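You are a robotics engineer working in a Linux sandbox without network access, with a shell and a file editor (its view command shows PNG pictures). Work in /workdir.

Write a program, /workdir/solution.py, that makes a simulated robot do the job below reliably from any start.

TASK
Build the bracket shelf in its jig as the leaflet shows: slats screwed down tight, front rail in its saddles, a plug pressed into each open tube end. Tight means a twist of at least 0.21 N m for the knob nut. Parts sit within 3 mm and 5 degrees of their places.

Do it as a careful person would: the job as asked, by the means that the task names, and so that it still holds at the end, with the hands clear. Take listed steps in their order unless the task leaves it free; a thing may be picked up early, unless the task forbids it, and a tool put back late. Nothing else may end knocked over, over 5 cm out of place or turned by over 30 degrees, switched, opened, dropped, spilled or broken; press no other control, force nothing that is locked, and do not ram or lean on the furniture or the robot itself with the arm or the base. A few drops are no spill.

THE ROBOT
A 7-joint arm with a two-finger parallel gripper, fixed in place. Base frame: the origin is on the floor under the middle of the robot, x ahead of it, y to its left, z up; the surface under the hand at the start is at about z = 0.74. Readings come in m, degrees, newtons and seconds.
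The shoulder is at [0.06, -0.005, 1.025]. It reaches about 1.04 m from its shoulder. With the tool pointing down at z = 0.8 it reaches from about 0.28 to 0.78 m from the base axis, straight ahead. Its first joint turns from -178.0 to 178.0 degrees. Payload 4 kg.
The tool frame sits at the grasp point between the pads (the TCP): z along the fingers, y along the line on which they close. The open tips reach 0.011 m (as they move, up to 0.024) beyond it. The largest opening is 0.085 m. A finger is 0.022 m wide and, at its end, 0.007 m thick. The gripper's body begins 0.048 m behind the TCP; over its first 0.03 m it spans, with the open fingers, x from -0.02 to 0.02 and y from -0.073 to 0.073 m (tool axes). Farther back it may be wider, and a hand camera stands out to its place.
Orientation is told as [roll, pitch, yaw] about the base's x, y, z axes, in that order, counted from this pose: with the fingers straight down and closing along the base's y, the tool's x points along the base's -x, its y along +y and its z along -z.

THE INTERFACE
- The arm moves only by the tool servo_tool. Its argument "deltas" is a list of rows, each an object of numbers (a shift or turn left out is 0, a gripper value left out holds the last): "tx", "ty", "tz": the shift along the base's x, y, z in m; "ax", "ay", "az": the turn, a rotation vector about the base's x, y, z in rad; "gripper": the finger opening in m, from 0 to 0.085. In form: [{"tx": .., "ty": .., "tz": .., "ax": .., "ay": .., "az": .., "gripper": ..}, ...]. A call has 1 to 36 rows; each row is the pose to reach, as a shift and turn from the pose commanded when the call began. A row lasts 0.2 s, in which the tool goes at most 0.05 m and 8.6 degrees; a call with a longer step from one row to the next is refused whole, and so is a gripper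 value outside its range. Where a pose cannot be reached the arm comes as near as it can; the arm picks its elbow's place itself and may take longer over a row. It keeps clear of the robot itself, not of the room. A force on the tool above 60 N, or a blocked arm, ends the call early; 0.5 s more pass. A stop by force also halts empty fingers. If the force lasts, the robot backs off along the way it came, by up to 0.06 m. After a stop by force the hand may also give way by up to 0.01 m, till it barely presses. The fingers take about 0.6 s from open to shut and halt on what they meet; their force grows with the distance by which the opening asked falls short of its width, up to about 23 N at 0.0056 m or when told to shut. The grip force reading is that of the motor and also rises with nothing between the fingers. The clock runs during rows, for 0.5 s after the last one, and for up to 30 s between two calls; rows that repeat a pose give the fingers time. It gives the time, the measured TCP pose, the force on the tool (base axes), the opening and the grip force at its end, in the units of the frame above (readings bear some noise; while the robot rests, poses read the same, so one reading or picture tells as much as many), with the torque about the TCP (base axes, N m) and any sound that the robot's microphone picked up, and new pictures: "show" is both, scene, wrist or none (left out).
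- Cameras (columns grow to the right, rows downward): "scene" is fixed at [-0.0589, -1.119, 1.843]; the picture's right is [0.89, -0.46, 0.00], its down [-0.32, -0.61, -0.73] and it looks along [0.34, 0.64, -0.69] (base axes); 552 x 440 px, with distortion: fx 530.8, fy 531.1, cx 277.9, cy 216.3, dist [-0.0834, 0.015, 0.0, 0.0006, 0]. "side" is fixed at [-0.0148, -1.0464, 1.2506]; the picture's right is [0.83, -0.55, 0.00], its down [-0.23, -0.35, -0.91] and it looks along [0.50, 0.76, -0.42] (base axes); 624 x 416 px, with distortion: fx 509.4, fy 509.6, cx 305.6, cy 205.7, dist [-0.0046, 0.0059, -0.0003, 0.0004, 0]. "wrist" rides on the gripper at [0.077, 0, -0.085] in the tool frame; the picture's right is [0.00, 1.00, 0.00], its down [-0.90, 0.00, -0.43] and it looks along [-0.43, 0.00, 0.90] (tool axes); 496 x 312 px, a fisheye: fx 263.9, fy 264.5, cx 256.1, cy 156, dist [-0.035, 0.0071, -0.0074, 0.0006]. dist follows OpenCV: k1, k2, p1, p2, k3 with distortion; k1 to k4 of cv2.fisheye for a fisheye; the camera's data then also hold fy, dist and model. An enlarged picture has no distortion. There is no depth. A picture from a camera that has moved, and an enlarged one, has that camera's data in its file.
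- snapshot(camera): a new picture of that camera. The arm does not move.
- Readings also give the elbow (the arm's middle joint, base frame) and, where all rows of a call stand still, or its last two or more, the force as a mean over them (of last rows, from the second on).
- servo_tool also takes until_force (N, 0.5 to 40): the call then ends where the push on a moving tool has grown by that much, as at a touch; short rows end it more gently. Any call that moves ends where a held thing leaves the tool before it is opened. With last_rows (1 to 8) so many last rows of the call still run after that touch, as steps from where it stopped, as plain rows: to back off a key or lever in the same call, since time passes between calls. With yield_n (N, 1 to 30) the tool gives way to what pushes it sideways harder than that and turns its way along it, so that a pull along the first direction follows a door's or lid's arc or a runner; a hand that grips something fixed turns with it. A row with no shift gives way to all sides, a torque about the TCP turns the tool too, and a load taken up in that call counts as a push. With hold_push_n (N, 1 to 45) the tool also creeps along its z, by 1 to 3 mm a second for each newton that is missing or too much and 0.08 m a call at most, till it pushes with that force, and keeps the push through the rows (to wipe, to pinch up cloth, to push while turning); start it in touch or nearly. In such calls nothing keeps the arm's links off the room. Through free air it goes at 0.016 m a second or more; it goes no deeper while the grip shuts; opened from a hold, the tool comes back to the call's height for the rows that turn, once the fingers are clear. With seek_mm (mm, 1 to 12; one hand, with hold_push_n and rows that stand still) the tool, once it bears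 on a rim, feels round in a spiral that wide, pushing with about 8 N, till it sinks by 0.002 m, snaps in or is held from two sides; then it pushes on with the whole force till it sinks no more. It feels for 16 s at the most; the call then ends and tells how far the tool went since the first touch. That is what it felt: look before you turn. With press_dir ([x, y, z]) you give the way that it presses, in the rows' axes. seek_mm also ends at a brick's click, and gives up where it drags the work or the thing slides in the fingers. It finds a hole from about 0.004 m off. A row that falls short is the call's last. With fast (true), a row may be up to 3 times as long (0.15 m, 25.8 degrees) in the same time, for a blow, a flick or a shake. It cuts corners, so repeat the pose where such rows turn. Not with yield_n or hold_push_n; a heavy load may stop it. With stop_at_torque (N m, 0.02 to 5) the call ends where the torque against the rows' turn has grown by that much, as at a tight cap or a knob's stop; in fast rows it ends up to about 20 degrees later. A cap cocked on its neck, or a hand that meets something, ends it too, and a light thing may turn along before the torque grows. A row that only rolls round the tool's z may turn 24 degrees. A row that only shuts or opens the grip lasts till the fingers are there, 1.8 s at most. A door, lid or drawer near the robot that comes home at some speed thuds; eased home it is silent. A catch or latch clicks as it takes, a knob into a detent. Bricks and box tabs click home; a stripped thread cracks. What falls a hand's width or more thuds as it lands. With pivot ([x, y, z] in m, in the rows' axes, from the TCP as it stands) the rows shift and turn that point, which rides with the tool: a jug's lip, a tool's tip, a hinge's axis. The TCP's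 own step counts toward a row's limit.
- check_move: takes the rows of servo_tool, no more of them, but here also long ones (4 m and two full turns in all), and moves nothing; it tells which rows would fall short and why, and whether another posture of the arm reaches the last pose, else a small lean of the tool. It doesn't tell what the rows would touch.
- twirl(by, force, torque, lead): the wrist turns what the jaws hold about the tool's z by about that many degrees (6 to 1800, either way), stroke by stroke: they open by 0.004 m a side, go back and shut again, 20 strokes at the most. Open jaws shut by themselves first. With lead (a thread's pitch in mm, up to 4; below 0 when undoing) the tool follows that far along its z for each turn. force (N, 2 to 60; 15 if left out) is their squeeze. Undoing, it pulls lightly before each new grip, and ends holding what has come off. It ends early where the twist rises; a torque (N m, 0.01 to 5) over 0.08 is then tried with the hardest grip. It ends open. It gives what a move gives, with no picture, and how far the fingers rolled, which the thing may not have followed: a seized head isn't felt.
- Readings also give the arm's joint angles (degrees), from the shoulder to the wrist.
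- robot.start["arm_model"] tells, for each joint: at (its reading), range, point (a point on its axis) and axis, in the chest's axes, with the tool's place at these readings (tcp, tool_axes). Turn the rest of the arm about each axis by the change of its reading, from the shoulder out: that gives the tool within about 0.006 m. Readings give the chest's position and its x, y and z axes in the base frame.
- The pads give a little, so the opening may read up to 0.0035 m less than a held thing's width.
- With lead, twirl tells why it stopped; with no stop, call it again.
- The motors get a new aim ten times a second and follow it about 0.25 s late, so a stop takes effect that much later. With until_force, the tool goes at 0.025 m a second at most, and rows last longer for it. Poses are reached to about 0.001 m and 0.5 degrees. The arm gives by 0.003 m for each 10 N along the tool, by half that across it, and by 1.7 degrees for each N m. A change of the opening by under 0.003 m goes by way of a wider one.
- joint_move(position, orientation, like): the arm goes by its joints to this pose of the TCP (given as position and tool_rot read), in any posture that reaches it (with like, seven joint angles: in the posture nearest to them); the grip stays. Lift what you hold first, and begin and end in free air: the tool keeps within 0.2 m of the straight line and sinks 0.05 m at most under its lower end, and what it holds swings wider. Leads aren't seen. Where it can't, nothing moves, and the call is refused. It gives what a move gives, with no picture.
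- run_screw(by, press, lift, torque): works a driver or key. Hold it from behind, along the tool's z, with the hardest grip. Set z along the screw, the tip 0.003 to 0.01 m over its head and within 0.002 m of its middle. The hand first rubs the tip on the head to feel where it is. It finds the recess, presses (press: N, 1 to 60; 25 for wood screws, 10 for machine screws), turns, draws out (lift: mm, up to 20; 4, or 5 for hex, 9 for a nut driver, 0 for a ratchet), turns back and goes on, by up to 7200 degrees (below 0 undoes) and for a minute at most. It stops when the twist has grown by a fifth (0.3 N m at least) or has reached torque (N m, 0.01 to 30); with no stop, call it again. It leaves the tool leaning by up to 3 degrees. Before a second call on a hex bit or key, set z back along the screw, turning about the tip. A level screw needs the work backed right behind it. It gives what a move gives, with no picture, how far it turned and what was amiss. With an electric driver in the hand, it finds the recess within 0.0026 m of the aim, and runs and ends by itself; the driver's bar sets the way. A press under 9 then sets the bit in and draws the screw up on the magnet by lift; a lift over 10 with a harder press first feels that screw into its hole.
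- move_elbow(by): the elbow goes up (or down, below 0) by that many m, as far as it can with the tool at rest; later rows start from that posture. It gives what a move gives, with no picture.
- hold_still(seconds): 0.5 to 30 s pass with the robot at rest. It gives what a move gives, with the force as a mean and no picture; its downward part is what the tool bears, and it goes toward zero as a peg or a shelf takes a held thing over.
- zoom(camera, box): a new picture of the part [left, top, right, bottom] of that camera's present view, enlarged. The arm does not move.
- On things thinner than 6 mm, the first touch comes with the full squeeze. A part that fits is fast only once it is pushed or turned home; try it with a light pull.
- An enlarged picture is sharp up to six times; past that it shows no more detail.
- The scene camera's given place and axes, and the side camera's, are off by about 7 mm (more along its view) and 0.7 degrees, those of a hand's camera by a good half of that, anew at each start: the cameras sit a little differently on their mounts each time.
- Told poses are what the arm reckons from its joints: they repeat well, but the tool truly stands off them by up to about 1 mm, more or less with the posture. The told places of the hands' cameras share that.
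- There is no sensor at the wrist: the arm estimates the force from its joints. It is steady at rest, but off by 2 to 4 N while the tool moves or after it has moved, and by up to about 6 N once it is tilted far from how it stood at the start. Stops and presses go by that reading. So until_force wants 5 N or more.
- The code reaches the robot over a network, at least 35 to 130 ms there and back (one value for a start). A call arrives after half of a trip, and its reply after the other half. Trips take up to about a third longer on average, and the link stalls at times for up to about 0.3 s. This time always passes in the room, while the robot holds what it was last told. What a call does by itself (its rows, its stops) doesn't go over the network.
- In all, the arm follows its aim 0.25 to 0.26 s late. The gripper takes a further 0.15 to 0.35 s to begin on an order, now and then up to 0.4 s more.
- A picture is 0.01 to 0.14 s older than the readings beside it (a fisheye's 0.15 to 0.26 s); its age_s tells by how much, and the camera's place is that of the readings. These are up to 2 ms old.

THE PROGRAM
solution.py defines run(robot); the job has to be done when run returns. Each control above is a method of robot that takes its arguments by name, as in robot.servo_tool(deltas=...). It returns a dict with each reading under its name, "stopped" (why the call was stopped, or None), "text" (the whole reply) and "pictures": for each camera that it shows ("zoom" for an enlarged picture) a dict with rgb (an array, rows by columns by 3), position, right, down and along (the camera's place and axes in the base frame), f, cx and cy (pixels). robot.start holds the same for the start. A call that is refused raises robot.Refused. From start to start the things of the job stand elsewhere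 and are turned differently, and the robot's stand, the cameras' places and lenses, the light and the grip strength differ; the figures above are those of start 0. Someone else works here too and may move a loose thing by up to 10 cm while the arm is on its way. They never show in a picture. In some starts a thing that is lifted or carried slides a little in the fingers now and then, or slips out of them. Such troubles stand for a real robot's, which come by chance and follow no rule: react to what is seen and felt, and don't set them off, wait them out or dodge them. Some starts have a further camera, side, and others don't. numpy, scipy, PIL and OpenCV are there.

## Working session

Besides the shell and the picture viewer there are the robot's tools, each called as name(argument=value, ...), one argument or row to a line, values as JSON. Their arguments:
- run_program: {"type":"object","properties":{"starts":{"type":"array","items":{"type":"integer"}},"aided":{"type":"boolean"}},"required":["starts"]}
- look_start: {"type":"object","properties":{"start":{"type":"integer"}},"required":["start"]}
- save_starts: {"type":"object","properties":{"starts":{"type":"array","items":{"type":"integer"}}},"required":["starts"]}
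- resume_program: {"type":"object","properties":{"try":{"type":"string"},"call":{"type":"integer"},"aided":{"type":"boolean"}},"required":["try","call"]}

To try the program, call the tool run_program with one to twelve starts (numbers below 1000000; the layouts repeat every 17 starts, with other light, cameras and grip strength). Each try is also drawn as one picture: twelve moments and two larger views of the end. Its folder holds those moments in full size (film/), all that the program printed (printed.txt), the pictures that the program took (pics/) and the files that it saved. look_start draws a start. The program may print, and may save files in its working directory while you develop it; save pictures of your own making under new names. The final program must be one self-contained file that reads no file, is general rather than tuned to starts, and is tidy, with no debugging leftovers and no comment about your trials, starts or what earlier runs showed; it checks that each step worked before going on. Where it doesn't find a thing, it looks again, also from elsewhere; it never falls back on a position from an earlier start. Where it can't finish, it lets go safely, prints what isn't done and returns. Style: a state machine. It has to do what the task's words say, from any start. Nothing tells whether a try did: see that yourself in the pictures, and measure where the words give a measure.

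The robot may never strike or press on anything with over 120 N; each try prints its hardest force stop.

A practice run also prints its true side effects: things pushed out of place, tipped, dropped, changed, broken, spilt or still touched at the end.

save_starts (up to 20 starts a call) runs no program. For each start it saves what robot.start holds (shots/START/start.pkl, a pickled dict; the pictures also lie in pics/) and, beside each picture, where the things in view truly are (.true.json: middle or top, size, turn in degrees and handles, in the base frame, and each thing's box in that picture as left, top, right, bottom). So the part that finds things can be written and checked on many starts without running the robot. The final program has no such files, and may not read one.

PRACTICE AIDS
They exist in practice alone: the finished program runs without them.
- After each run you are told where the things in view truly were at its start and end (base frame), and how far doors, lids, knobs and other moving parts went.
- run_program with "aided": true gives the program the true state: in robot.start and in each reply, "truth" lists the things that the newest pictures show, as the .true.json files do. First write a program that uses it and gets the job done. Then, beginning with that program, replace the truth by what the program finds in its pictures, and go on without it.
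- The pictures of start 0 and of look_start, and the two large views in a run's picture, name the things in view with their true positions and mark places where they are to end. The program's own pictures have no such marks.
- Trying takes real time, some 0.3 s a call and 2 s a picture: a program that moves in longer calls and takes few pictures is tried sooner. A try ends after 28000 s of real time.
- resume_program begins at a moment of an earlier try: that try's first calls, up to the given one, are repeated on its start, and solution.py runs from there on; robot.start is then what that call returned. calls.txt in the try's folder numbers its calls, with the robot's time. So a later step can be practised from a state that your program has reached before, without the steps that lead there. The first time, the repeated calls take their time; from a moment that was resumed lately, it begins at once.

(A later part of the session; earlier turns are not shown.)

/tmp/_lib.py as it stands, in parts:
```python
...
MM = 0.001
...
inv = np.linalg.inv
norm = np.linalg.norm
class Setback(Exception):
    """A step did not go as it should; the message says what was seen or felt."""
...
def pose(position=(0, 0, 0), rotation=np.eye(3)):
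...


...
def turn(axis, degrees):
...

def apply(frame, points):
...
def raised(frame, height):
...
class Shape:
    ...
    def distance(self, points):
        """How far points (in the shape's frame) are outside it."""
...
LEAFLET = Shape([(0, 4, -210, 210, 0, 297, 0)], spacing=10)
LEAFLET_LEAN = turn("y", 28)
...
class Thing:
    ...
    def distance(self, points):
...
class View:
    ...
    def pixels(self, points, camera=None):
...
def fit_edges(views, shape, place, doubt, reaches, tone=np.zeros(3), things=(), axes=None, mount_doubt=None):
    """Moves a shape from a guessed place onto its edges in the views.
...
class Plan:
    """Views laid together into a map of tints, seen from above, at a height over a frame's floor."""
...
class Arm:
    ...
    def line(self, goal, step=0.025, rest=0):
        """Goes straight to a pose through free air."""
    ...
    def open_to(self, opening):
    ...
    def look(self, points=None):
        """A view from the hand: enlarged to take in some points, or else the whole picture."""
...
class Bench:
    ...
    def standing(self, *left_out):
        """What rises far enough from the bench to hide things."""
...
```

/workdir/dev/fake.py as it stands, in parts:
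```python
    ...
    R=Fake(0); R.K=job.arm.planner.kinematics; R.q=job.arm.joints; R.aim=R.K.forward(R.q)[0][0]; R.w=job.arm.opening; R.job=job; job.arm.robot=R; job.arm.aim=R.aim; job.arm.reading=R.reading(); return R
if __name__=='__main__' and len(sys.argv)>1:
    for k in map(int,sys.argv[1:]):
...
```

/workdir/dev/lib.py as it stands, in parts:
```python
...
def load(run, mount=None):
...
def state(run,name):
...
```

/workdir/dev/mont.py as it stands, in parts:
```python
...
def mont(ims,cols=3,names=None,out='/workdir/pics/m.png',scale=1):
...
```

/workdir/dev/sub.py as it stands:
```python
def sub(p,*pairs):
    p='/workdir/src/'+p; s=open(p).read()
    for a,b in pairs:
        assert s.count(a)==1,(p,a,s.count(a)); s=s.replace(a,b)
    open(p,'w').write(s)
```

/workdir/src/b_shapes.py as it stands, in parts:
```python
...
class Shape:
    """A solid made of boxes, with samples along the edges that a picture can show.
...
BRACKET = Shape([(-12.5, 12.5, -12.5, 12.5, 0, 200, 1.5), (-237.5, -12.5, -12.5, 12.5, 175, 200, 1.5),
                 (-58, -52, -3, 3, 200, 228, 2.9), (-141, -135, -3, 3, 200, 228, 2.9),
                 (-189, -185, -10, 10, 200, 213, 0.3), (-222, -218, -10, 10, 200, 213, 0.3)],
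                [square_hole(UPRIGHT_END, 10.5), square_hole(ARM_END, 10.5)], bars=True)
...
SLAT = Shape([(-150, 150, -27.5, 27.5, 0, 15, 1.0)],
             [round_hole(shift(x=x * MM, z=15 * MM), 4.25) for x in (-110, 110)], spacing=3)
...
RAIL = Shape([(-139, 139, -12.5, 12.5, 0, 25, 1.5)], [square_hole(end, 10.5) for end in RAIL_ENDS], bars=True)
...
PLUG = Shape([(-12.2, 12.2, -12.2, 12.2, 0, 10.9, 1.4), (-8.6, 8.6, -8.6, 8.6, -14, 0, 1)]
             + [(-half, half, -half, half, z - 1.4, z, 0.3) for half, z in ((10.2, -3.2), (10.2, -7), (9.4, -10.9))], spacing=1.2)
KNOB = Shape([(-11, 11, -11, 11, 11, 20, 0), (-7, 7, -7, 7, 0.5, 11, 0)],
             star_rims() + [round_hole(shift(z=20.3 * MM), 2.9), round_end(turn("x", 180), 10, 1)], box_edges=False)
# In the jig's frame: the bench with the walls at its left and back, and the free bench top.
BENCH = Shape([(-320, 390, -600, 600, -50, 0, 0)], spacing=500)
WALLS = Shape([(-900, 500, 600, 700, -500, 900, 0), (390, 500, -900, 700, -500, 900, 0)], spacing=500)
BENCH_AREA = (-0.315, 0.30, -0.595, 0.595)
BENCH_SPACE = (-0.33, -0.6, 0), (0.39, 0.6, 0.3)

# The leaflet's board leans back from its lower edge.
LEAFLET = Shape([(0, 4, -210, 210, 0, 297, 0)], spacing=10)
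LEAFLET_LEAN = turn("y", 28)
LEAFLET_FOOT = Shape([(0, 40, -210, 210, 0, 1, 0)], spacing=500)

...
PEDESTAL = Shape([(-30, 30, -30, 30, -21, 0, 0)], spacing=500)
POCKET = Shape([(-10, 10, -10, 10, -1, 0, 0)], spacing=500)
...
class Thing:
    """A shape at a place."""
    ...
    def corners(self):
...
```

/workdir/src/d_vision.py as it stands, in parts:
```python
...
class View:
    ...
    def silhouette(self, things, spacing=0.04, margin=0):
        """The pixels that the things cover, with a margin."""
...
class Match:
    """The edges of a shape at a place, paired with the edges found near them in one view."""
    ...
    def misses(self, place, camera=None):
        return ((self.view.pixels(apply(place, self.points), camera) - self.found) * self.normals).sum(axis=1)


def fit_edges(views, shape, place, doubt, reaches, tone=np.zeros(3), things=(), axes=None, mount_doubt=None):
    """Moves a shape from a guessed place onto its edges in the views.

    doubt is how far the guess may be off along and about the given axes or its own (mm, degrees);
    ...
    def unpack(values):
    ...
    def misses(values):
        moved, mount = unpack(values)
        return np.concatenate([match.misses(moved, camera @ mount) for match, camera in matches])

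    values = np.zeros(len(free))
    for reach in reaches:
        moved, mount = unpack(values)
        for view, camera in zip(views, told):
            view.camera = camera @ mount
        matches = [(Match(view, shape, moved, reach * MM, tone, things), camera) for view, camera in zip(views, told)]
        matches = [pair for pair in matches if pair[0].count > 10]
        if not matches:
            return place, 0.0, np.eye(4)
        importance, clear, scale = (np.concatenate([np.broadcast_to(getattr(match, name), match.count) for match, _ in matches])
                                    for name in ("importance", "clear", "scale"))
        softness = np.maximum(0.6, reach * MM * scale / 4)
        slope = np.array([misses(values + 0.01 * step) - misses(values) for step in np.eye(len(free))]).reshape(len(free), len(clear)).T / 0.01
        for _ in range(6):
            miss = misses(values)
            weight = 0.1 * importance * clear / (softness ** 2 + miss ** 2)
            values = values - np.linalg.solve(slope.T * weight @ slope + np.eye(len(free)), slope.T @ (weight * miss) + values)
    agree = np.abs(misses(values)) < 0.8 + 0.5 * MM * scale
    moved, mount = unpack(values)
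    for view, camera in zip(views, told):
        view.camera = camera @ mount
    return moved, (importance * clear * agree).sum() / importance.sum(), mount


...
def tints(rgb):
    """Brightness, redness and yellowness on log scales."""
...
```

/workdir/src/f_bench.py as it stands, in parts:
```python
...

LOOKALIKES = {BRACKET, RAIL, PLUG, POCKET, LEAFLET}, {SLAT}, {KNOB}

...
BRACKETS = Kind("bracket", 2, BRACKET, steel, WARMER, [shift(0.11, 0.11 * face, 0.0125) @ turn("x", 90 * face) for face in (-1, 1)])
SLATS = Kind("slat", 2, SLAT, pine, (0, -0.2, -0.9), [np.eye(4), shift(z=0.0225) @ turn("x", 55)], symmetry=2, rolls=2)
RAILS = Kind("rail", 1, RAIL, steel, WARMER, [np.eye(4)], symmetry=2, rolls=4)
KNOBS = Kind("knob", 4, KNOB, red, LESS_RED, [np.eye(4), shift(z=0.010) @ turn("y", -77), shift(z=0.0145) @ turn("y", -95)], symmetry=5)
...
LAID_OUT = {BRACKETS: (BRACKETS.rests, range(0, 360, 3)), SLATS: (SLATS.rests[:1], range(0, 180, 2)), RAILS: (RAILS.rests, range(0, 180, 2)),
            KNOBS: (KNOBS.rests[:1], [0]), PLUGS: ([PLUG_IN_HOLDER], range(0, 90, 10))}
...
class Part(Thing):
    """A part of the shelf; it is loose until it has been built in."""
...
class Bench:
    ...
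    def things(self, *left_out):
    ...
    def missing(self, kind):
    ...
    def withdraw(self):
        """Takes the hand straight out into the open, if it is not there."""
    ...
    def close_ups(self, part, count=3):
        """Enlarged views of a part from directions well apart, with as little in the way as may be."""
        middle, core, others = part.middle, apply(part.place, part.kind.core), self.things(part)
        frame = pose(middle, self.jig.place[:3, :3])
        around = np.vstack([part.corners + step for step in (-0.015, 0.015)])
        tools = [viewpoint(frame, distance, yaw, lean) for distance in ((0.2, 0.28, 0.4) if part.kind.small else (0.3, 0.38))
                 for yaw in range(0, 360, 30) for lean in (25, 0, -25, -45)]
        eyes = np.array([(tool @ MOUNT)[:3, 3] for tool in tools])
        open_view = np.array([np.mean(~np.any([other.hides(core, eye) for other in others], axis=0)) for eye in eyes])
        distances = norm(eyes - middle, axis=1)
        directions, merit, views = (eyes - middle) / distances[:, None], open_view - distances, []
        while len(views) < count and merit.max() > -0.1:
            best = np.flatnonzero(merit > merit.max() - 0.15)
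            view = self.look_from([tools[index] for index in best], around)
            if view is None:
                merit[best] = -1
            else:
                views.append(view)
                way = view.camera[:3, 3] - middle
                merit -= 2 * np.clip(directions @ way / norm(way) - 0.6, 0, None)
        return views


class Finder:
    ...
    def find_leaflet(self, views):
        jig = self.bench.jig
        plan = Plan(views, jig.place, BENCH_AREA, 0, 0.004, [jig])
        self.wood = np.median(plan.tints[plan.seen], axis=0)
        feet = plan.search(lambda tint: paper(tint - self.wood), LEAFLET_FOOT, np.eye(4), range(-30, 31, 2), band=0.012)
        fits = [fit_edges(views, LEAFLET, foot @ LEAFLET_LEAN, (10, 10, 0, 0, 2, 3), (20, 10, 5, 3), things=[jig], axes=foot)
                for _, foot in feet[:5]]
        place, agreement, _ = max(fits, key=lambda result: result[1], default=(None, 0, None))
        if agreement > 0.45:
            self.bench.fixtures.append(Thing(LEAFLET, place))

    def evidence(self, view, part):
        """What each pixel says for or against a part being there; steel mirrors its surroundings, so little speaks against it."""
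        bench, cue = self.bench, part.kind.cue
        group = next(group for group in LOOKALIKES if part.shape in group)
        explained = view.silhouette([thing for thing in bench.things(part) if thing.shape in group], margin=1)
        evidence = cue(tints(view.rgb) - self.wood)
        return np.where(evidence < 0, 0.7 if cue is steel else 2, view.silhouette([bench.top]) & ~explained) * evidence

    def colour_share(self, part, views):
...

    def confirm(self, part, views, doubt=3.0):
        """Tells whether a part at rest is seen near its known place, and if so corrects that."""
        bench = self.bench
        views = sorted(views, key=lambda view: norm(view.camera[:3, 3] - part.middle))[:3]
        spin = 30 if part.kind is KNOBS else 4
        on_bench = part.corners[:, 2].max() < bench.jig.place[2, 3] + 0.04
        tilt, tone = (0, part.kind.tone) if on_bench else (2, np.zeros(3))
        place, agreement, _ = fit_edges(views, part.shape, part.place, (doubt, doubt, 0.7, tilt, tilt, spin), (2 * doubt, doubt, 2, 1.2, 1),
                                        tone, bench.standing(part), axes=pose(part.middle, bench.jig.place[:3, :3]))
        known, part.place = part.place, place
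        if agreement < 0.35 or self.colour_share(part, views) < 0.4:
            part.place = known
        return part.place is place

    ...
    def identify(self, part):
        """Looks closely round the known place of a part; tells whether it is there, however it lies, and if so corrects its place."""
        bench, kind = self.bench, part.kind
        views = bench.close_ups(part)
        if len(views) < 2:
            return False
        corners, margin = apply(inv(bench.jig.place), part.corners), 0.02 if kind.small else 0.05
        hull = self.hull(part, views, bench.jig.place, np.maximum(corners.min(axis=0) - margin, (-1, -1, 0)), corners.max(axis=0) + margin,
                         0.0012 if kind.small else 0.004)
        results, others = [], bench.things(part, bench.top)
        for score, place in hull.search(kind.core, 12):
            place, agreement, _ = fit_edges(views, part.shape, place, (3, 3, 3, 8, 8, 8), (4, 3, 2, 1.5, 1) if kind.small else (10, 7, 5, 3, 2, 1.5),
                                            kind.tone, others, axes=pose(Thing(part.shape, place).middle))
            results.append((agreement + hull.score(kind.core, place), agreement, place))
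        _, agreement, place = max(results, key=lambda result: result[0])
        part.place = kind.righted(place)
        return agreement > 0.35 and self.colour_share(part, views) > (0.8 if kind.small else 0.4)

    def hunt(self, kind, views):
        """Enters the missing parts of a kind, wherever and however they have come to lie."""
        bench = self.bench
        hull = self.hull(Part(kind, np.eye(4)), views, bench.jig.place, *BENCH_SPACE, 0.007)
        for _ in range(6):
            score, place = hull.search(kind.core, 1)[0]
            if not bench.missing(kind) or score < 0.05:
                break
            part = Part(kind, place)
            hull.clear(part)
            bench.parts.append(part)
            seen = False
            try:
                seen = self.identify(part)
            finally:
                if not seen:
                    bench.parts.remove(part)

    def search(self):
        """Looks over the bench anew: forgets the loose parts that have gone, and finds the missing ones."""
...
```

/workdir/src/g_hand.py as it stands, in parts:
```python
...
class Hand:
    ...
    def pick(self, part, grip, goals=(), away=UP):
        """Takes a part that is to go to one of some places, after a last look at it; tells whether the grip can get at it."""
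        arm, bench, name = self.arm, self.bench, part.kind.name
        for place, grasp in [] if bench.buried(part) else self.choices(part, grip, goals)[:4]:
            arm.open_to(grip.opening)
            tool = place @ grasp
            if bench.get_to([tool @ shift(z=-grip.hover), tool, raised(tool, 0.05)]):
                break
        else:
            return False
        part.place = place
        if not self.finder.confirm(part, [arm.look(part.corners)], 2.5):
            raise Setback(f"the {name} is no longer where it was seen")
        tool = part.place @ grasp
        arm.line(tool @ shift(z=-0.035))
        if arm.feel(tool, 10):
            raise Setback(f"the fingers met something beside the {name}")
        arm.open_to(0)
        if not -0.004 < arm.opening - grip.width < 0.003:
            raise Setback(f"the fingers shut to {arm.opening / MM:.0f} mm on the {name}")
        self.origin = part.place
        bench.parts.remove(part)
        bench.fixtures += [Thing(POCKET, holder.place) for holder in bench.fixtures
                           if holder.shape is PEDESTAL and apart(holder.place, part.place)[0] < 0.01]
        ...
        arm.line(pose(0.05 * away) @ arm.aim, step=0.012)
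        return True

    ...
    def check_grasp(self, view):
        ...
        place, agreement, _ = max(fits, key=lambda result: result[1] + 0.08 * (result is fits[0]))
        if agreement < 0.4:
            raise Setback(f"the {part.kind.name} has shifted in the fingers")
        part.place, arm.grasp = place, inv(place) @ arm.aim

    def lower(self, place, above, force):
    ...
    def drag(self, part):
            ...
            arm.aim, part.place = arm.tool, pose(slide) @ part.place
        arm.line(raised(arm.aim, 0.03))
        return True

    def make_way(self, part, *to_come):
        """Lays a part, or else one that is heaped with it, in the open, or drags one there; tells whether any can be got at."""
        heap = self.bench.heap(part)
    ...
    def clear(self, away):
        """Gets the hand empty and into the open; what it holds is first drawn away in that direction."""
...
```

View /workdir/pics/m.png

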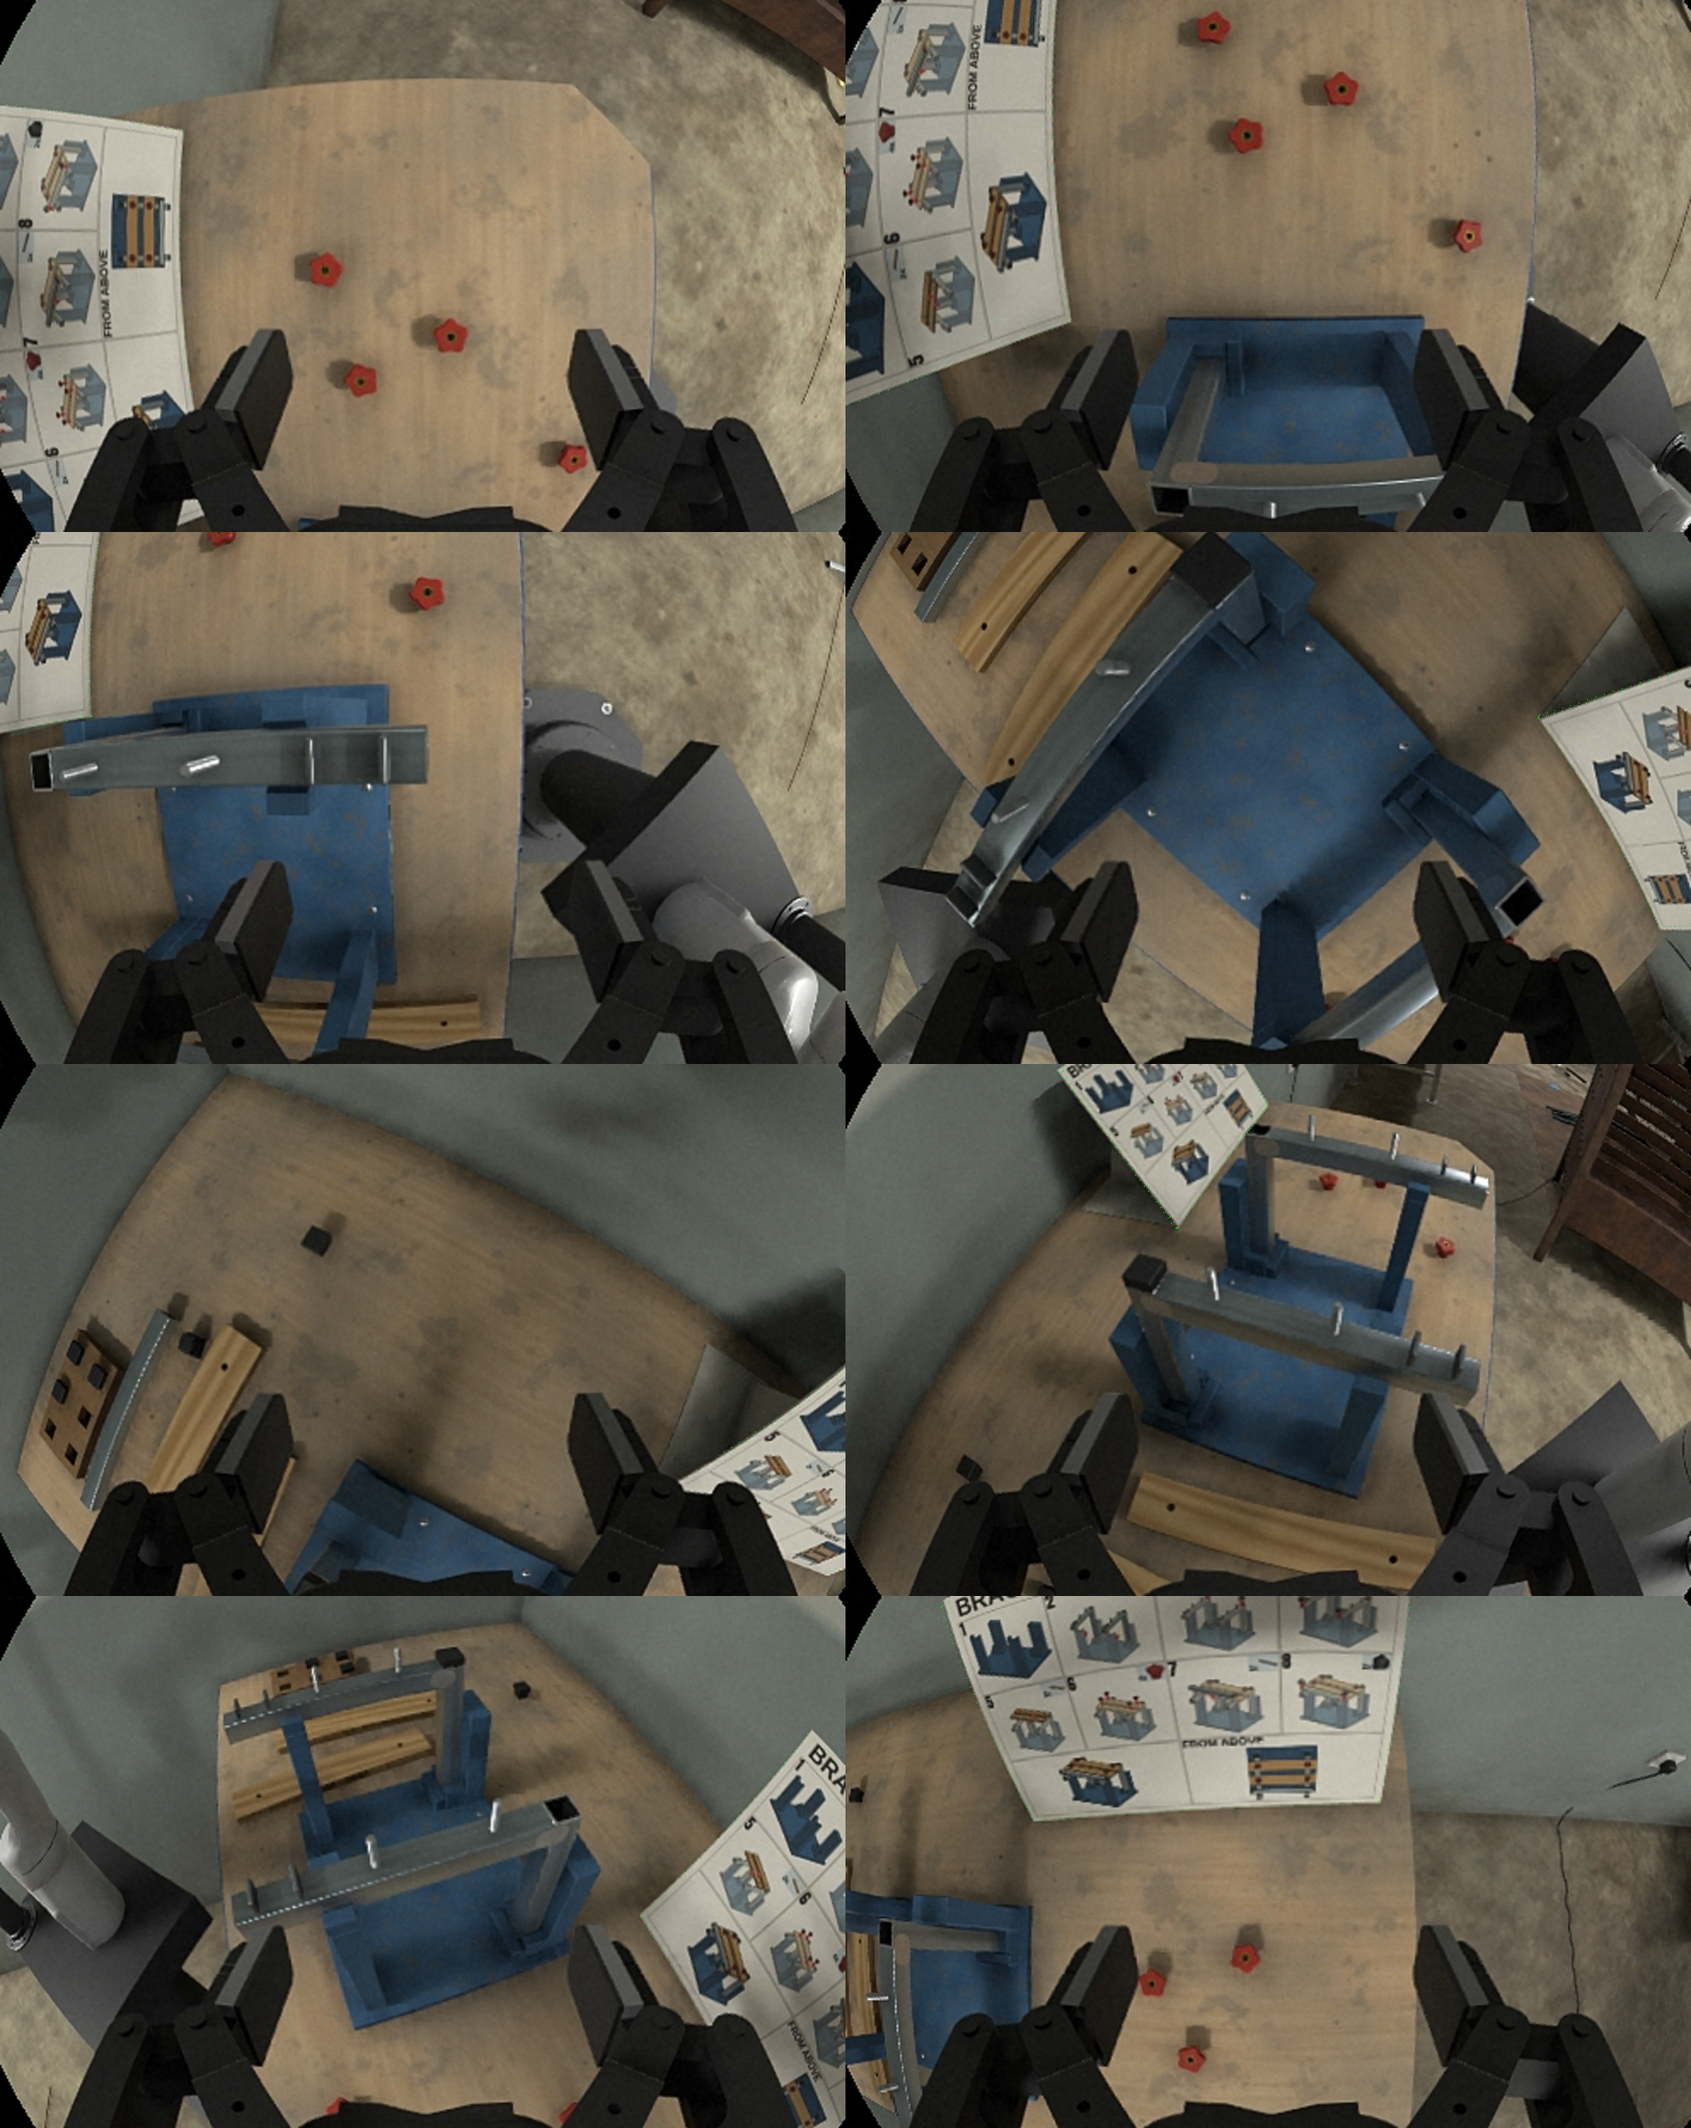

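```bash
cd /workdir; cat > /tmp/p2.py <<'E'
exec(open('/workdir/dev/lib.py').read())
from scipy.optimize import least_squares
job=state('044_start53','r297'); V=load('044_start53'); b=job.bench
L=[t for t in b.fixtures if t.shape is LEAFLET][0]
foot=L.place@inv(LEAFLET_LEAN)
k=1984/1714/2
def back(i,u,plane):
    v=V[i]
    r=least_squares(lambda p:v.pixels(apply(foot,[plane(p)]))[0]-u,[0.1,0.1]); return np.array(plane(r.x))*1000
fl=lambda p:(p[0],p[1],0); sd=lambda p:(p[0],0.21,p[1])
for i,u in ((70,(1648-857,617-539)),(72,(717,1360-1078)),(73,(1097-857,1228-1078))):
    print(i,back(i,np.array(u)*k,fl))
for i,u in ((70,(1682-857,678-539)),(72,(788,1432-1078)),(73,(1133-857,1160-1078))):
    print(i,back(i,np.array(u)*k,sd))
# bench corners
J=b.jig.place
def backj(i,u):
    v=V[i]; return least_squares(lambda p:v.pixels(apply(J,[(p[0],p[1],0)]))[0]-u,[0.1,0.1]).x*1000
for i,u in ((72,(232,1088-1078)),(72,(500,1225-1078)),(72,(760,1365-1078)),(72,(100,1260-1078)),(75,(525,1647-1617)),(75,(700,1830-1617)),(63,(580,87)),(63,(657,165)),(63,(400,80)),(63,(662,280))):
    print(i,backj(i,np.array(u)*k).round())
E
python3 /tmp/p2.py
```

```text
70 [192.3375 204.2992   0.    ]
72 [192.7846 206.6127   0.    ]
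73 [183.2506 214.3417   0.    ]
70 [ 81.5704 210.     125.5776]
72 [ 99.1908 210.     170.8068]
73 [ 72.036  210.     141.0296]
72 [376. 597.]
72 [347. 158.]
72 [ 375. -205.]
72 [ 70. 611.]
75 [363. 578.]
75 [352. -24.]
63 [-240. -598.]
63 [-319. -522.]
63 [ -63. -600.]
63 [-320. -407.]
```

```bash
cd /workdir; cat > /tmp/p3.py <<'E'
exec(open('/workdir/dev/lib.py').read())
ims=[]
for run,name,a,c in (('044_start53','r297',61,77),('044_start57','r60',12,28),('044_start58','r45',10,26),('044_start55','r102',27,43)):
    job=state(run,name); V=load(run); b=job.bench
    vs=[v for v in V[a:c] if hasattr(v,'tool') and v.picture.get('model')=='fisheye']
    p=Plan(vs,b.jig.place,(0.1,0.45,-0.65,0.65),0,0.002,b.standing())
    t=p.tints; g=t[...,0]+(t[...,2]-t[...,1])/3
    rgb=np.clip(1.6*(np.exp(np.stack([g+t[...,1],g,g-t[...,2]],-1))-8),0,255).astype(np.uint8)
    for x in (0.3,0.35,0.4): rgb[int((x-0.1)/0.002),::6]=(255,255,0)
    ims.append(rgb[::-1,::-1])
mont(ims,1,scale=1.5)
E
python3 /tmp/p3.py
```

```text
(no output)
```

View /workdir/pics/m.png

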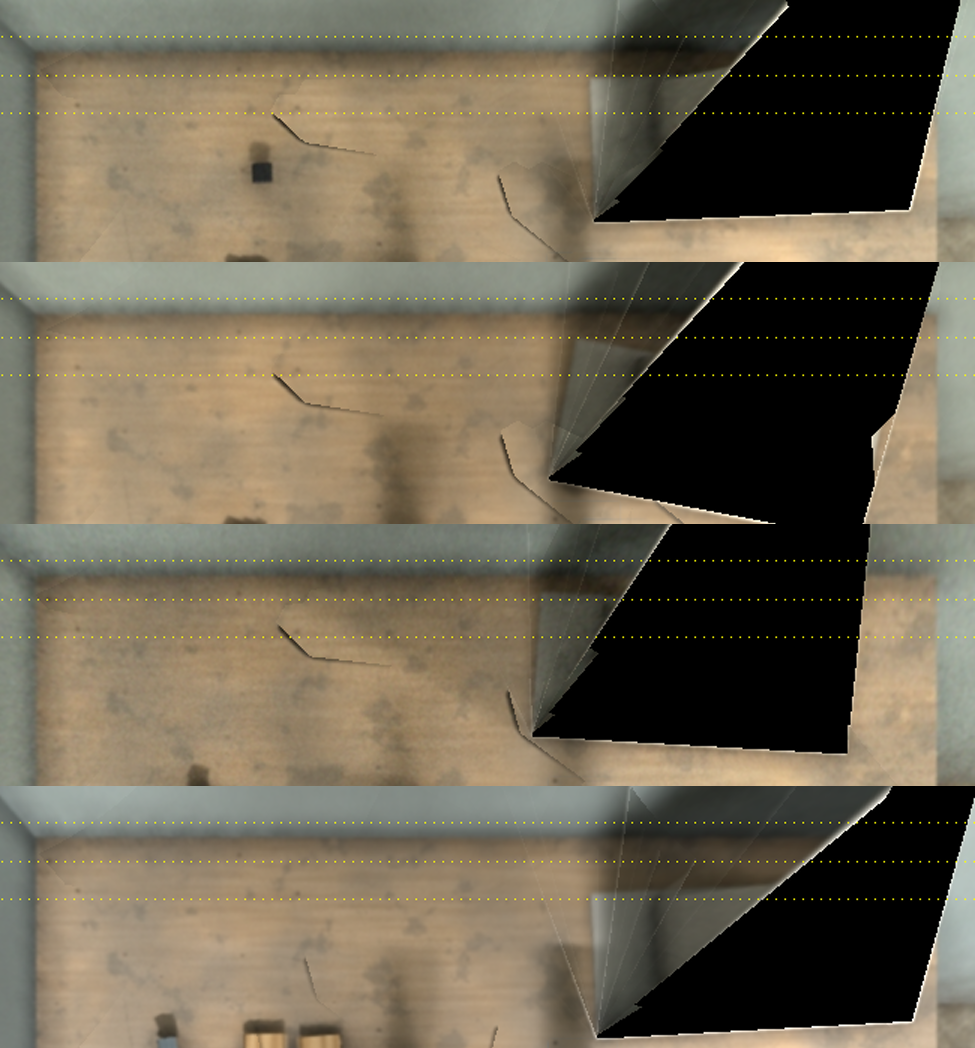

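```bash
cd /workdir; cat > /tmp/e1.py <<'E'
exec(open('/workdir/dev/sub.py').read())
sub('b_shapes.py',
('''BENCH = Shape([(-320, 390, -600, 600, -50, 0, 0)], spacing=500)
WALLS = Shape([(-900, 500, 600, 700, -500, 900, 0), (390, 500, -900, 700, -500, 900, 0)], spacing=500)
BENCH_AREA = (-0.315, 0.30, -0.595, 0.595)
BENCH_SPACE = (-0.33, -0.6, 0), (0.39, 0.6, 0.3)

# The leaflet's board leans back from its lower edge.
LEAFLET = Shape([(0, 4, -210, 210, 0, 297, 0)], spacing=10)
LEAFLET_LEAN = turn("y", 28)
''','''BENCH = Shape([(-320, 380, -600, 600, -50, 0, 0)], spacing=500)
WALLS = Shape([(-900, 500, 600, 700, -500, 900, 0), (380, 500, -900, 700, -500, 900, 0)], spacing=500)
BENCH_TILES = Shape([(x, x + 138, y, y + 148, -1, 0, 0) for x in range(-316, 300, 138) for y in range(-592, 500, 148)], spacing=500)
BENCH_AREA = (-0.315, 0.30, -0.595, 0.595)
BENCH_SPACE = (-0.33, -0.6, 0), (0.38, 0.6, 0.3)

# The leaflet's board leans back from its lower edge, on a folded stand.
LEAFLET = Shape([(0, 4, -210, 210, 0, 297, 0)], spacing=10)
LEAFLET_LEAN = turn("y", 28)
LEAFLET_STAND = Shape([(0, 195, -210, 210, 0, 2, 0), (40, 195, -210, 210, 0, 75, 0), (80, 160, -210, 210, 75, 150, 0)], spacing=500)
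'''))
sub('d_vision.py',
('''        return ((self.view.pixels(apply(place, self.points), camera) - self.found) * self.normals).sum(axis=1)
''','''        return ((self.view.pixels(apply(place, self.points), camera) - self.found) * self.normals).sum(axis=1)

    def agreement(self, place, camera=None):
        """For each edge sample, how clearly an edge is seen right there."""
        return self.clear * (np.abs(self.misses(place, camera)) < 0.8 + 0.5 * MM * self.scale)
'''),
('''    agree = np.abs(misses(values)) < 0.8 + 0.5 * MM * scale
    moved, mount = unpack(values)
    for view, camera in zip(views, told):
        view.camera = camera @ mount
    return moved, (importance * clear * agree).sum() / importance.sum(), mount
''','''    moved, mount = unpack(values)
    for view, camera in zip(views, told):
        view.camera = camera @ mount
    return moved, importance @ np.concatenate([match.agreement(moved) for match, _ in matches]) / importance.sum(), mount


def slid_along(views, shape, place, tone=np.zeros(3), things=()):
    """Long edges fit wherever a shape lies along them; gives the place along them that is clearly best borne out, or else the given one."""
    def borne_out(trial):
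        matches = [Match(view, shape, trial, 2 * MM, tone, things) for view in views]
        return sum(match.importance @ (match.agreement(trial) - 0.3) for match in matches if match.count)

    lengthwise = np.eye(3)[np.ptp(shape.corners, axis=0) > 0.1]
    trials = [place @ pose(slide * axis) for axis in lengthwise for slide in np.arange(-0.1, 0.101, 0.004)]
    return max([place, *trials], key=lambda trial: borne_out(trial) + 10 * (trial is place))
'''),
('''    def agreement(self, place, camera=None):
        """For each edge sample, how clearly an edge is seen right there."""
        return self.clear * (np.abs(self.misses(place, camera)) <''','''    def agreement(self, place):
        """For each edge sample, how clearly an edge is seen right there."""
        return self.clear * (np.abs(self.misses(place)) <'''))
sub('f_bench.py',
('{BRACKET, RAIL, PLUG, POCKET, LEAFLET}, {SLAT}, {KNOB}','{BRACKET, RAIL, PLUG, POCKET, LEAFLET, LEAFLET_STAND}, {SLAT, PEDESTAL}, {KNOB}'),
('self.bench.fixtures.append(Thing(LEAFLET, place))','self.bench.fixtures += [Thing(LEAFLET, place), Thing(LEAFLET_STAND, place @ inv(LEAFLET_LEAN))]'),
('''        explained = view.silhouette([thing for thing in bench.things(part) if thing.shape in group], margin=1)
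        evidence = cue(tints(view.rgb) - self.wood)
        return np.where(evidence < 0, 0.7 if cue is steel else 2, view.silhouette([bench.top]) & ~explained) * evidence
''','''        explained = view.silhouette([view.hand] + [thing for thing in bench.things(part) if thing.shape in group], margin=1)
        evidence = cue(tints(view.rgb) - self.wood)
        counted = view.silhouette([Thing(BENCH_TILES, bench.top.place)]) & ~explained
        return cv2.morphologyEx(np.where(evidence < 0, 0.7 if cue is steel else 2, counted) * evidence, cv2.MORPH_OPEN, np.ones((3, 3)))
'''))
E
python3 /tmp/e1.py; cat > /tmp/t1.py <<'E'
exec(open('/workdir/dev/lib.py').read())
import os
K={'SLAT':SLATS,'RAIL':RAILS,'BRACKET':BRACKETS}
def scores(views,shape,place,tone,things):
    def b(trial):
        ms=[Match(v,shape,trial,2*MM,tone,things) for v in views]
        return sum(m.importance@(m.agreement(trial)-0.3) for m in ms if m.count)
    sl=np.arange(-0.1,0.101,0.004)
    return sl,np.array([[b(place@pose(s*a)) for s in sl] for a in np.eye(3)[np.ptp(shape.corners,axis=0)>0.1]])
for run in sys.argv[1:]:
    S=pickle.load(open(f'/workdir/runs/{run}/shots.pkl','rb')); V=load(run)
    st=sorted(glob.glob(f'/workdir/runs/{run}/state_*.pkl'))[0]; job=state(run,os.path.basename(st)[6:-4])
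    for i,s in enumerate(S):
        for name,place,init in s.get('fits',[])[:1]:
            if name in K and init is not None and 'tool' in s:
                k=K[name]; held=abs(s['opening']-(0.055 if name=='SLAT' else 0.025))<0.004
                if not held and s['opening'] >0.07: continue
                if not held and abs(s['opening']-0.024)<0.02 and name=='BRACKET' and place[2,2]>0.9 and s['opening']<0.05: continue
                low=Thing(k.shape,place).corners[:,2].max()<0.78
                t=time.time(); sl,sc=scores([V[i]],k.shape,place,k.tone if low and not held else np.zeros(3),[] if held else [job.bench.jig])
                z=sc[0,25]; far=np.abs(sl)>0.009
                print(run,i,name,'held' if held else 'low' if low else 'high',f'z={z:.0f} bestfar={sc[:,far].max()-z:+.0f} at {sl[far][sc[:,far].max(0).argmax()]*1000:.0f}',' at±20/40:',(sc[:,[15,20,30,35]]-z).round().astype(int).tolist(),f'{time.time()-t:.1f}s')
E
python3 /tmp/t1.py 043_start52 043_start56 044_start55 | cut -c1-170
```

```text
043_start52 10 BRACKET low z=302 bestfar=-200 at 16  at±20/40: [[-277, -266, -257, -264], [-346, -318, -327, -351]] 0.4s
043_start52 11 BRACKET held z=93 bestfar=-32 at 48  at±20/40: [[-92, -71, -42, -46], [-135, -144, -127, -141]] 0.2s
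043_start52 12 BRACKET high z=280 bestfar=-92 at -12  at±20/40: [[-224, -204, -178, -166], [-270, -288, -366, -365]] 0.3s
043_start52 13 BRACKET held z=147 bestfar=-78 at 80  at±20/40: [[-162, -178, -132, -121], [-212, -89, -168, -172]] 0.2s
043_start52 15 BRACKET low z=254 bestfar=-193 at 84  at±20/40: [[-246, -229, -244, -250], [-321, -315, -321, -310]] 0.3s
043_start52 16 BRACKET held z=151 bestfar=-49 at 28  at±20/40: [[-137, -139, -117, -100], [-161, -135, -136, -133]] 0.2s
043_start52 17 BRACKET high z=282 bestfar=-97 at -12  at±20/40: [[-240, -227, -168, -167], [-271, -226, -360, -367]] 0.3s
043_start52 18 BRACKET held z=148 bestfar=-84 at 84  at±20/40: [[-176, -175, -131, -126], [-191, -84, -180, -179]] 0.2s
043_start52 34 SLAT low z=243 bestfar=-157 at 56  at±20/40: [[-179, -173, -168, -174]] 0.1s
043_start52 35 SLAT held z=117 bestfar=-47 at 24  at±20/40: [[-82, -72, -49, -50]] 0.1s
043_start52 36 SLAT held z=90 bestfar=-49 at 96  at±20/40: [[-83, -72, -51, -50]] 0.0s
043_start52 37 SLAT high z=219 bestfar=-114 at -12  at±20/40: [[-151, -125, -139, -147]] 0.1s
043_start52 38 SLAT low z=254 bestfar=-164 at 44  at±20/40: [[-186, -172, -174, -182]] 0.1s
043_start52 39 SLAT held z=112 bestfar=-46 at 36  at±20/40: [[-84, -74, -51, -48]] 0.1s
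043_start52 40 SLAT held z=88 bestfar=-47 at 100  at±20/40: [[-81, -69, -47, -47]] 0.0s
043_start52 41 SLAT high z=225 bestfar=-114 at -12  at±20/40: [[-152, -133, -142, -150]] 0.1s
043_start52 54 RAIL low z=202 bestfar=-19 at -12  at±20/40: [[-48, -22, -41, -55]] 0.1s
043_start52 58 RAIL low z=193 bestfar=-18 at -12  at±20/40: [[-46, -26, -27, -41]] 0.1s
043_start56 10 BRACKET low z=301 bestfar=-236 at 84  at±20/40: [[-283, -277, -279, -289], [-314, -302, -311, -298]] 0.3s
043_start56 11 BRACKET held z=164 bestfar=-63 at 28  at±20/40: [[-143, -144, -121, -105], [-179, -139, -133, -132]] 0.2s
043_start56 12 BRACKET high z=268 bestfar=-81 at -12  at±20/40: [[-226, -214, -166, -171], [-268, -232, -356, -360]] 0.3s
043_start56 13 BRACKET held z=149 bestfar=-71 at -20  at±20/40: [[-168, -178, -136, -113], [-235, -71, -194, -174]] 0.2s
043_start56 15 BRACKET low z=259 bestfar=-196 at 84  at±20/40: [[-229, -222, -235, -251], [-326, -317, -325, -311]] 0.3s
043_start56 16 BRACKET held z=169 bestfar=-64 at 28  at±20/40: [[-144, -145, -122, -105], [-173, -141, -136, -139]] 0.2s
043_start56 17 BRACKET high z=254 bestfar=-84 at -12  at±20/40: [[-213, -209, -167, -164], [-261, -238, -356, -357]] 0.3s
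043_start56 18 BRACKET held z=163 bestfar=-93 at 80  at±20/40: [[-144, -176, -144, -131], [-268, -99, -209, -205]] 0.2s
043_start56 34 SLAT low z=254 bestfar=-166 at 60  at±20/40: [[-188, -179, -175, -181]] 0.1s
043_start56 35 SLAT held z=119 bestfar=-49 at 48  at±20/40: [[-89, -73, -51, -50]] 0.1s
043_start56 36 SLAT held z=89 bestfar=-49 at 96  at±20/40: [[-90, -70, -58, -50]] 0.0s
043_start56 37 SLAT high z=249 bestfar=-136 at -12  at±20/40: [[-185, -167, -168, -177]] 0.1s
043_start56 38 SLAT low z=257 bestfar=-162 at -44  at±20/40: [[-175, -179, -176, -185]] 0.1s
043_start56 39 SLAT held z=109 bestfar=-47 at 40  at±20/40: [[-82, -70, -48, -47]] 0.1s
043_start56 40 SLAT held z=89 bestfar=-48 at 96  at±20/40: [[-85, -71, -56, -50]] 0.0s
043_start56 41 SLAT high z=250 bestfar=-140 at -12  at±20/40: [[-185, -164, -171, -179]] 0.1s
043_start56 54 RAIL low z=209 bestfar=-29 at -12  at±20/40: [[-51, -37, -35, -49]] 0.1s
044_start55 9 BRACKET low z=292 bestfar=-225 at 84  at±20/40: [[-270, -267, -264, -286], [-316, -304, -311, -298]] 0.4s
044_start55 26 BRACKET low z=64 bestfar=+160 at -28  at±20/40: [[-27, -23, -68, -80], [-205, -213, -211, -170]] 0.4s
044_start55 43 BRACKET low z=64 bestfar=+162 at -28  at±20/40: [[-31, -25, -67, -81], [-207, -215, -213, -173]] 0.4s
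044_start55 60 BRACKET low z=59 bestfar=+150 at -28  at±20/40: [[-28, -23, -65, -78], [-203, -213, -209, -168]] 0.3s
```

```bash
cd /workdir; cat > /tmp/e2.py <<'E'
exec(open('/workdir/dev/sub.py').read())
sub('f_bench.py',
('''    def confirm(self, part, views, doubt=3.0):
        """Tells whether a part at rest is seen near its known place, and if so corrects that."""
        bench = self.bench
        views = sorted(views, key=lambda view: norm(view.camera[:3, 3] - part.middle))[:3]
        spin = 30 if part.kind is KNOBS else 4
        on_bench = part.corners[:, 2].max() < bench.jig.place[2, 3] + 0.04
        tilt, tone = (0, part.kind.tone) if on_bench else (2, np.zeros(3))
        place, agreement, _ = fit_edges(views, part.shape, part.place, (doubt, doubt, 0.7, tilt, tilt, spin), (2 * doubt, doubt, 2, 1.2, 1),
                                        tone, bench.standing(part), axes=pose(part.middle, bench.jig.place[:3, :3]))
        known, part.place = part.place, place
''','''    def tone(self, part):
        """The change of colour across a part's outline, which is known only where it lies on the bare bench top."""
        jig = self.bench.jig
        return part.kind.tone * (part.corners[:, 2].max() < jig.place[2, 3] + 0.04 and jig.distance(part.middle) > 0.025)

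    def confirm(self, part, views, doubt=3.0):
        """Tells whether a part at rest is seen at about its known place, and if so corrects that."""
        views = sorted(views, key=lambda view: norm(view.camera[:3, 3] - part.middle))[:3]
        tone, others = self.tone(part), self.bench.standing(part)
        tilt, spin = 0 if tone.any() else 2, 30 if part.kind is KNOBS else 4

        def fit(guess):
            return fit_edges(views, part.shape, guess, (doubt, doubt, 0.7, tilt, tilt, spin), (2 * doubt, doubt, 2, 1.2, 1), tone, others,
                             axes=pose(Thing(part.shape, guess).middle, self.bench.jig.place[:3, :3]))

        place, agreement, _ = fit(part.place)
        slid = slid_along(views, part.shape, place, tone, others)
        if slid is not place:
            place, agreement, _ = fit(slid)
        known, part.place = part.place, place
'''),
('''                                            kind.tone, others, axes=''','''                                            self.tone(part), others, axes='''),
('''        for _ in range(6):
            score, place = hull.search''','''        for _ in range(10):
            score, place = hull.search'''),
('''        middle, core, others = part.middle, apply(part.place, part.kind.core), self.things(part)
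''','''        middle, core, others = part.middle, apply(part.place, part.kind.core), self.things(part)
'''))
sub('g_hand.py',
('''        part.place = place
        if not self.finder.confirm(part, [arm.look(part.corners)], 2.5):
''','''        part.place, expected = place, part.middle
        if not self.finder.confirm(part, [arm.look(part.corners)], 2.5) or norm(part.middle - expected) > 0.012:
'''),
('''        if agreement < 0.4:
            raise Setback(f"the {part.kind.name} has shifted in the fingers")
        part.place, arm.grasp = place, inv(place) @ arm.aim
''','''        slid = slid_along([view], part.shape, place)
        if agreement > 0.4 or slid is not place:
            part.place, arm.grasp = slid, inv(slid) @ arm.aim
        if part.place is not place:
            raise Setback(f"the {part.kind.name} has shifted in the fingers")
'''),
('''        arm.line(raised(arm.aim, 0.03))
        return True
''','''        arm.line(raised(arm.aim, 0.03))
        bench.withdraw()
        arm.open_to(0.06)
        return True
'''))
E
python3 /tmp/e2.py; cat > dev/hunts.py <<'E'
exec(open('/workdir/dev/lib.py').read())
import os,re
def searches(run):
    """(state name, job, index of first tour view, views)"""
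    S=pickle.load(open(f'/workdir/runs/{run}/shots.pkl','rb')); V=load(run); out=[]
    names=sorted((os.path.basename(f)[6:-4] for f in glob.glob(f'/workdir/runs/{run}/state_r*.pkl')),key=lambda n:int(n[1:]))
    for n in names:
        idx=[i for i,s in enumerate(S) if s['call']>int(n[1:]) and 'tool' in s and s['picture'].get('model')=='fisheye' and s['opening']>0.08]
        if not idx: continue
        a=idx[0]; c=a
        while c in idx: c+=1
        if c-a<10: continue
        job=state(run,n); b=job.bench
        if not any(t.shape is LEAFLET_STAND for t in b.fixtures):
            b.fixtures+=[Thing(LEAFLET_STAND,t.place@inv(LEAFLET_LEAN)) for t in b.fixtures if t.shape is LEAFLET]
        out.append((n,job,a,V[a:c]))
    return out,V
if __name__=='__main__':
  for run in sys.argv[1:]:
    out,V=searches(run)
    for n,job,a,views in out:
        b,f=job.bench,job.finder; J=inv(b.jig.place); t=time.time()
        lost=[p for p in b.parts if p.loose and not f.confirm(p,views)]
        b.parts=[p for p in b.parts if p not in lost]
        print(run,n,'shots',a,a+len(views),'unconfirmed',[p.kind.name for p in lost],'held',job.arm.held and job.arm.held.kind.name)
        for kind in filter(b.missing,LAID_OUT):
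            hull=f.hull(Part(kind,np.eye(4)),views,b.jig.place,*BENCH_SPACE,0.007); row=[]
            for _ in range(4):
                s,place=hull.search(kind.core,1)[0]; p=Part(kind,place); hull.clear(p)
                row.append(f'{s:.2f}@{(p.middle*1000).round().astype(int).tolist()}')
            print('   ',kind.name,b.missing(kind),' '.join(row).replace(', ',','),f'{time.time()-t:.0f}s',flush=True)
E
(python3 dev/hunts.py 044_start53 > /tmp/h1.txt 2>&1 &  python3 dev/hunts.py 044_start57 044_start58 044_start55 043_start54 > /tmp/h2.txt 2>&1; wait); cat /tmp/h1.txt /tmp/h2.txt | cut -c1-170
```

```text
044_start53 r166 shots 27 42 unconfirmed [] held None
    plug 1 0.51@[725,-375,756] 0.00@[974,-279,988] 0.00@[795,-148,963] 0.00@[821,-111,870] 8s
044_start53 r297 shots 62 77 unconfirmed [] held None
    plug 2 0.55@[658,-206,751] 0.48@[726,-376,755] 0.00@[859,-118,894] 0.00@[964,-307,890] 7s
044_start53 r539 shots 102 117 unconfirmed [] held None
    slat 1 0.00@[309,-943,1013] 0.00@[346,-943,986] -0.02@[305,-891,1008] -0.06@[329,-971,956] 8s
    plug 2 0.57@[659,-213,754] 0.51@[725,-376,756] 0.00@[811,-82,842] 0.00@[743,-125,1014] 12s
044_start53 r659 shots 134 149 unconfirmed [] held None
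    slat 1 0.50@[603,-177,766] 0.20@[612,-138,791] 0.06@[553,-238,748] 0.00@[290,-964,995] 6s
    plug 2 0.74@[654,-212,754] 0.51@[733,-384,760] 0.21@[628,-197,783] 0.00@[833,-214,985] 11s
044_start53 r876 shots 181 196 unconfirmed [] held None
    knob 1 0.42@[42,-542,753] 0.00@[315,-970,983] 0.00@[334,-915,997] 0.00@[344,-926,930] 5s
    plug 1 0.50@[734,-384,756] 0.00@[810,-198,1015] 0.00@[861,-120,880] 0.00@[308,-979,985] 9s
044_start53 r1093 shots 225 240 unconfirmed [] held None
    knob 1 0.11@[39,-359,753] 0.00@[333,-933,1009] 0.00@[321,-939,962] 0.00@[954,-288,994] 4s
    plug 1 0.46@[734,-381,757] 0.00@[976,-281,895] 0.00@[1022,-271,910] 0.00@[205,-1072,993] 9s
044_start53 r1313 shots 270 285 unconfirmed [] held None
    rail 1 0.65@[565,-137,756] 0.00@[281,-974,969] 0.00@[511,-782,992] 0.00@[873,-218,993] 5s
    plug 1 0.62@[623,-245,756] 0.57@[581,-166,755] 0.46@[733,-380,758] 0.44@[556,-129,754] 9s
044_start53 r1547 shots 330 345 unconfirmed [] held None
    plug 1 0.45@[734,-381,756] 0.00@[854,-115,1006] 0.00@[860,-148,945] 0.00@[797,-184,982] 7s
044_start57 r60 shots 13 28 unconfirmed [] held None
    bracket 1 0.38@[348,-9,824] 0.00@[793,-75,1007] 0.00@[845,-14,919] -0.00@[287,401,970] 10s
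044_start57 r173 shots 41 56 unconfirmed [] held None
    bracket 2 0.54@[397,-494,754] 0.42@[348,-8,825] 0.15@[335,-418,892] 0.00@[810,-520,929] 8s
044_start57 r323 shots 75 90 unconfirmed [] held None
    bracket 2 0.57@[401,-494,761] 0.42@[349,-11,825] 0.13@[347,-413,905] 0.01@[271,66,865] 9s
044_start58 r45 shots 11 26 unconfirmed [] held None
    knob 1 0.39@[209,-544,752] 0.00@[352,-977,949] 0.00@[340,-1043,989] 0.00@[448,-840,990] 8s
044_start58 r180 shots 37 52 unconfirmed [] held None
    bracket 1 0.35@[180,-418,867] -0.00@[449,-813,974] -0.00@[760,-589,939] 0.00@[217,-1016,991] 10s
044_start55 r37 shots 11 26 unconfirmed [] held None
044_start55 r102 shots 28 43 unconfirmed [] held None
044_start55 r166 shots 45 60 unconfirmed [] held None
043_start54 r44 shots 11 26 unconfirmed [] held None
    knob 1 0.51@[841,-186,757] 0.00@[710,254,1014] 0.00@[533,-794,1010] 0.00@[358,-876,1017] 12s
043_start54 r263 shots 52 67 unconfirmed [] held None
043_start54 r418 shots 76 91 unconfirmed ['knob'] held None
    slat 1 0.79@[725,-73,756] 0.33@[699,-68,766] 0.17@[645,-62,819] 0.00@[451,-837,1017] 5s
    knob 1 0.61@[856,-183,757] 0.00@[629,166,1019] 0.00@[352,-1038,1000] 0.00@[417,-953,1013] 7s
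043_start54 r503 shots 98 113 unconfirmed [] held None
043_start54 r557 shots 114 129 unconfirmed [] held None
```

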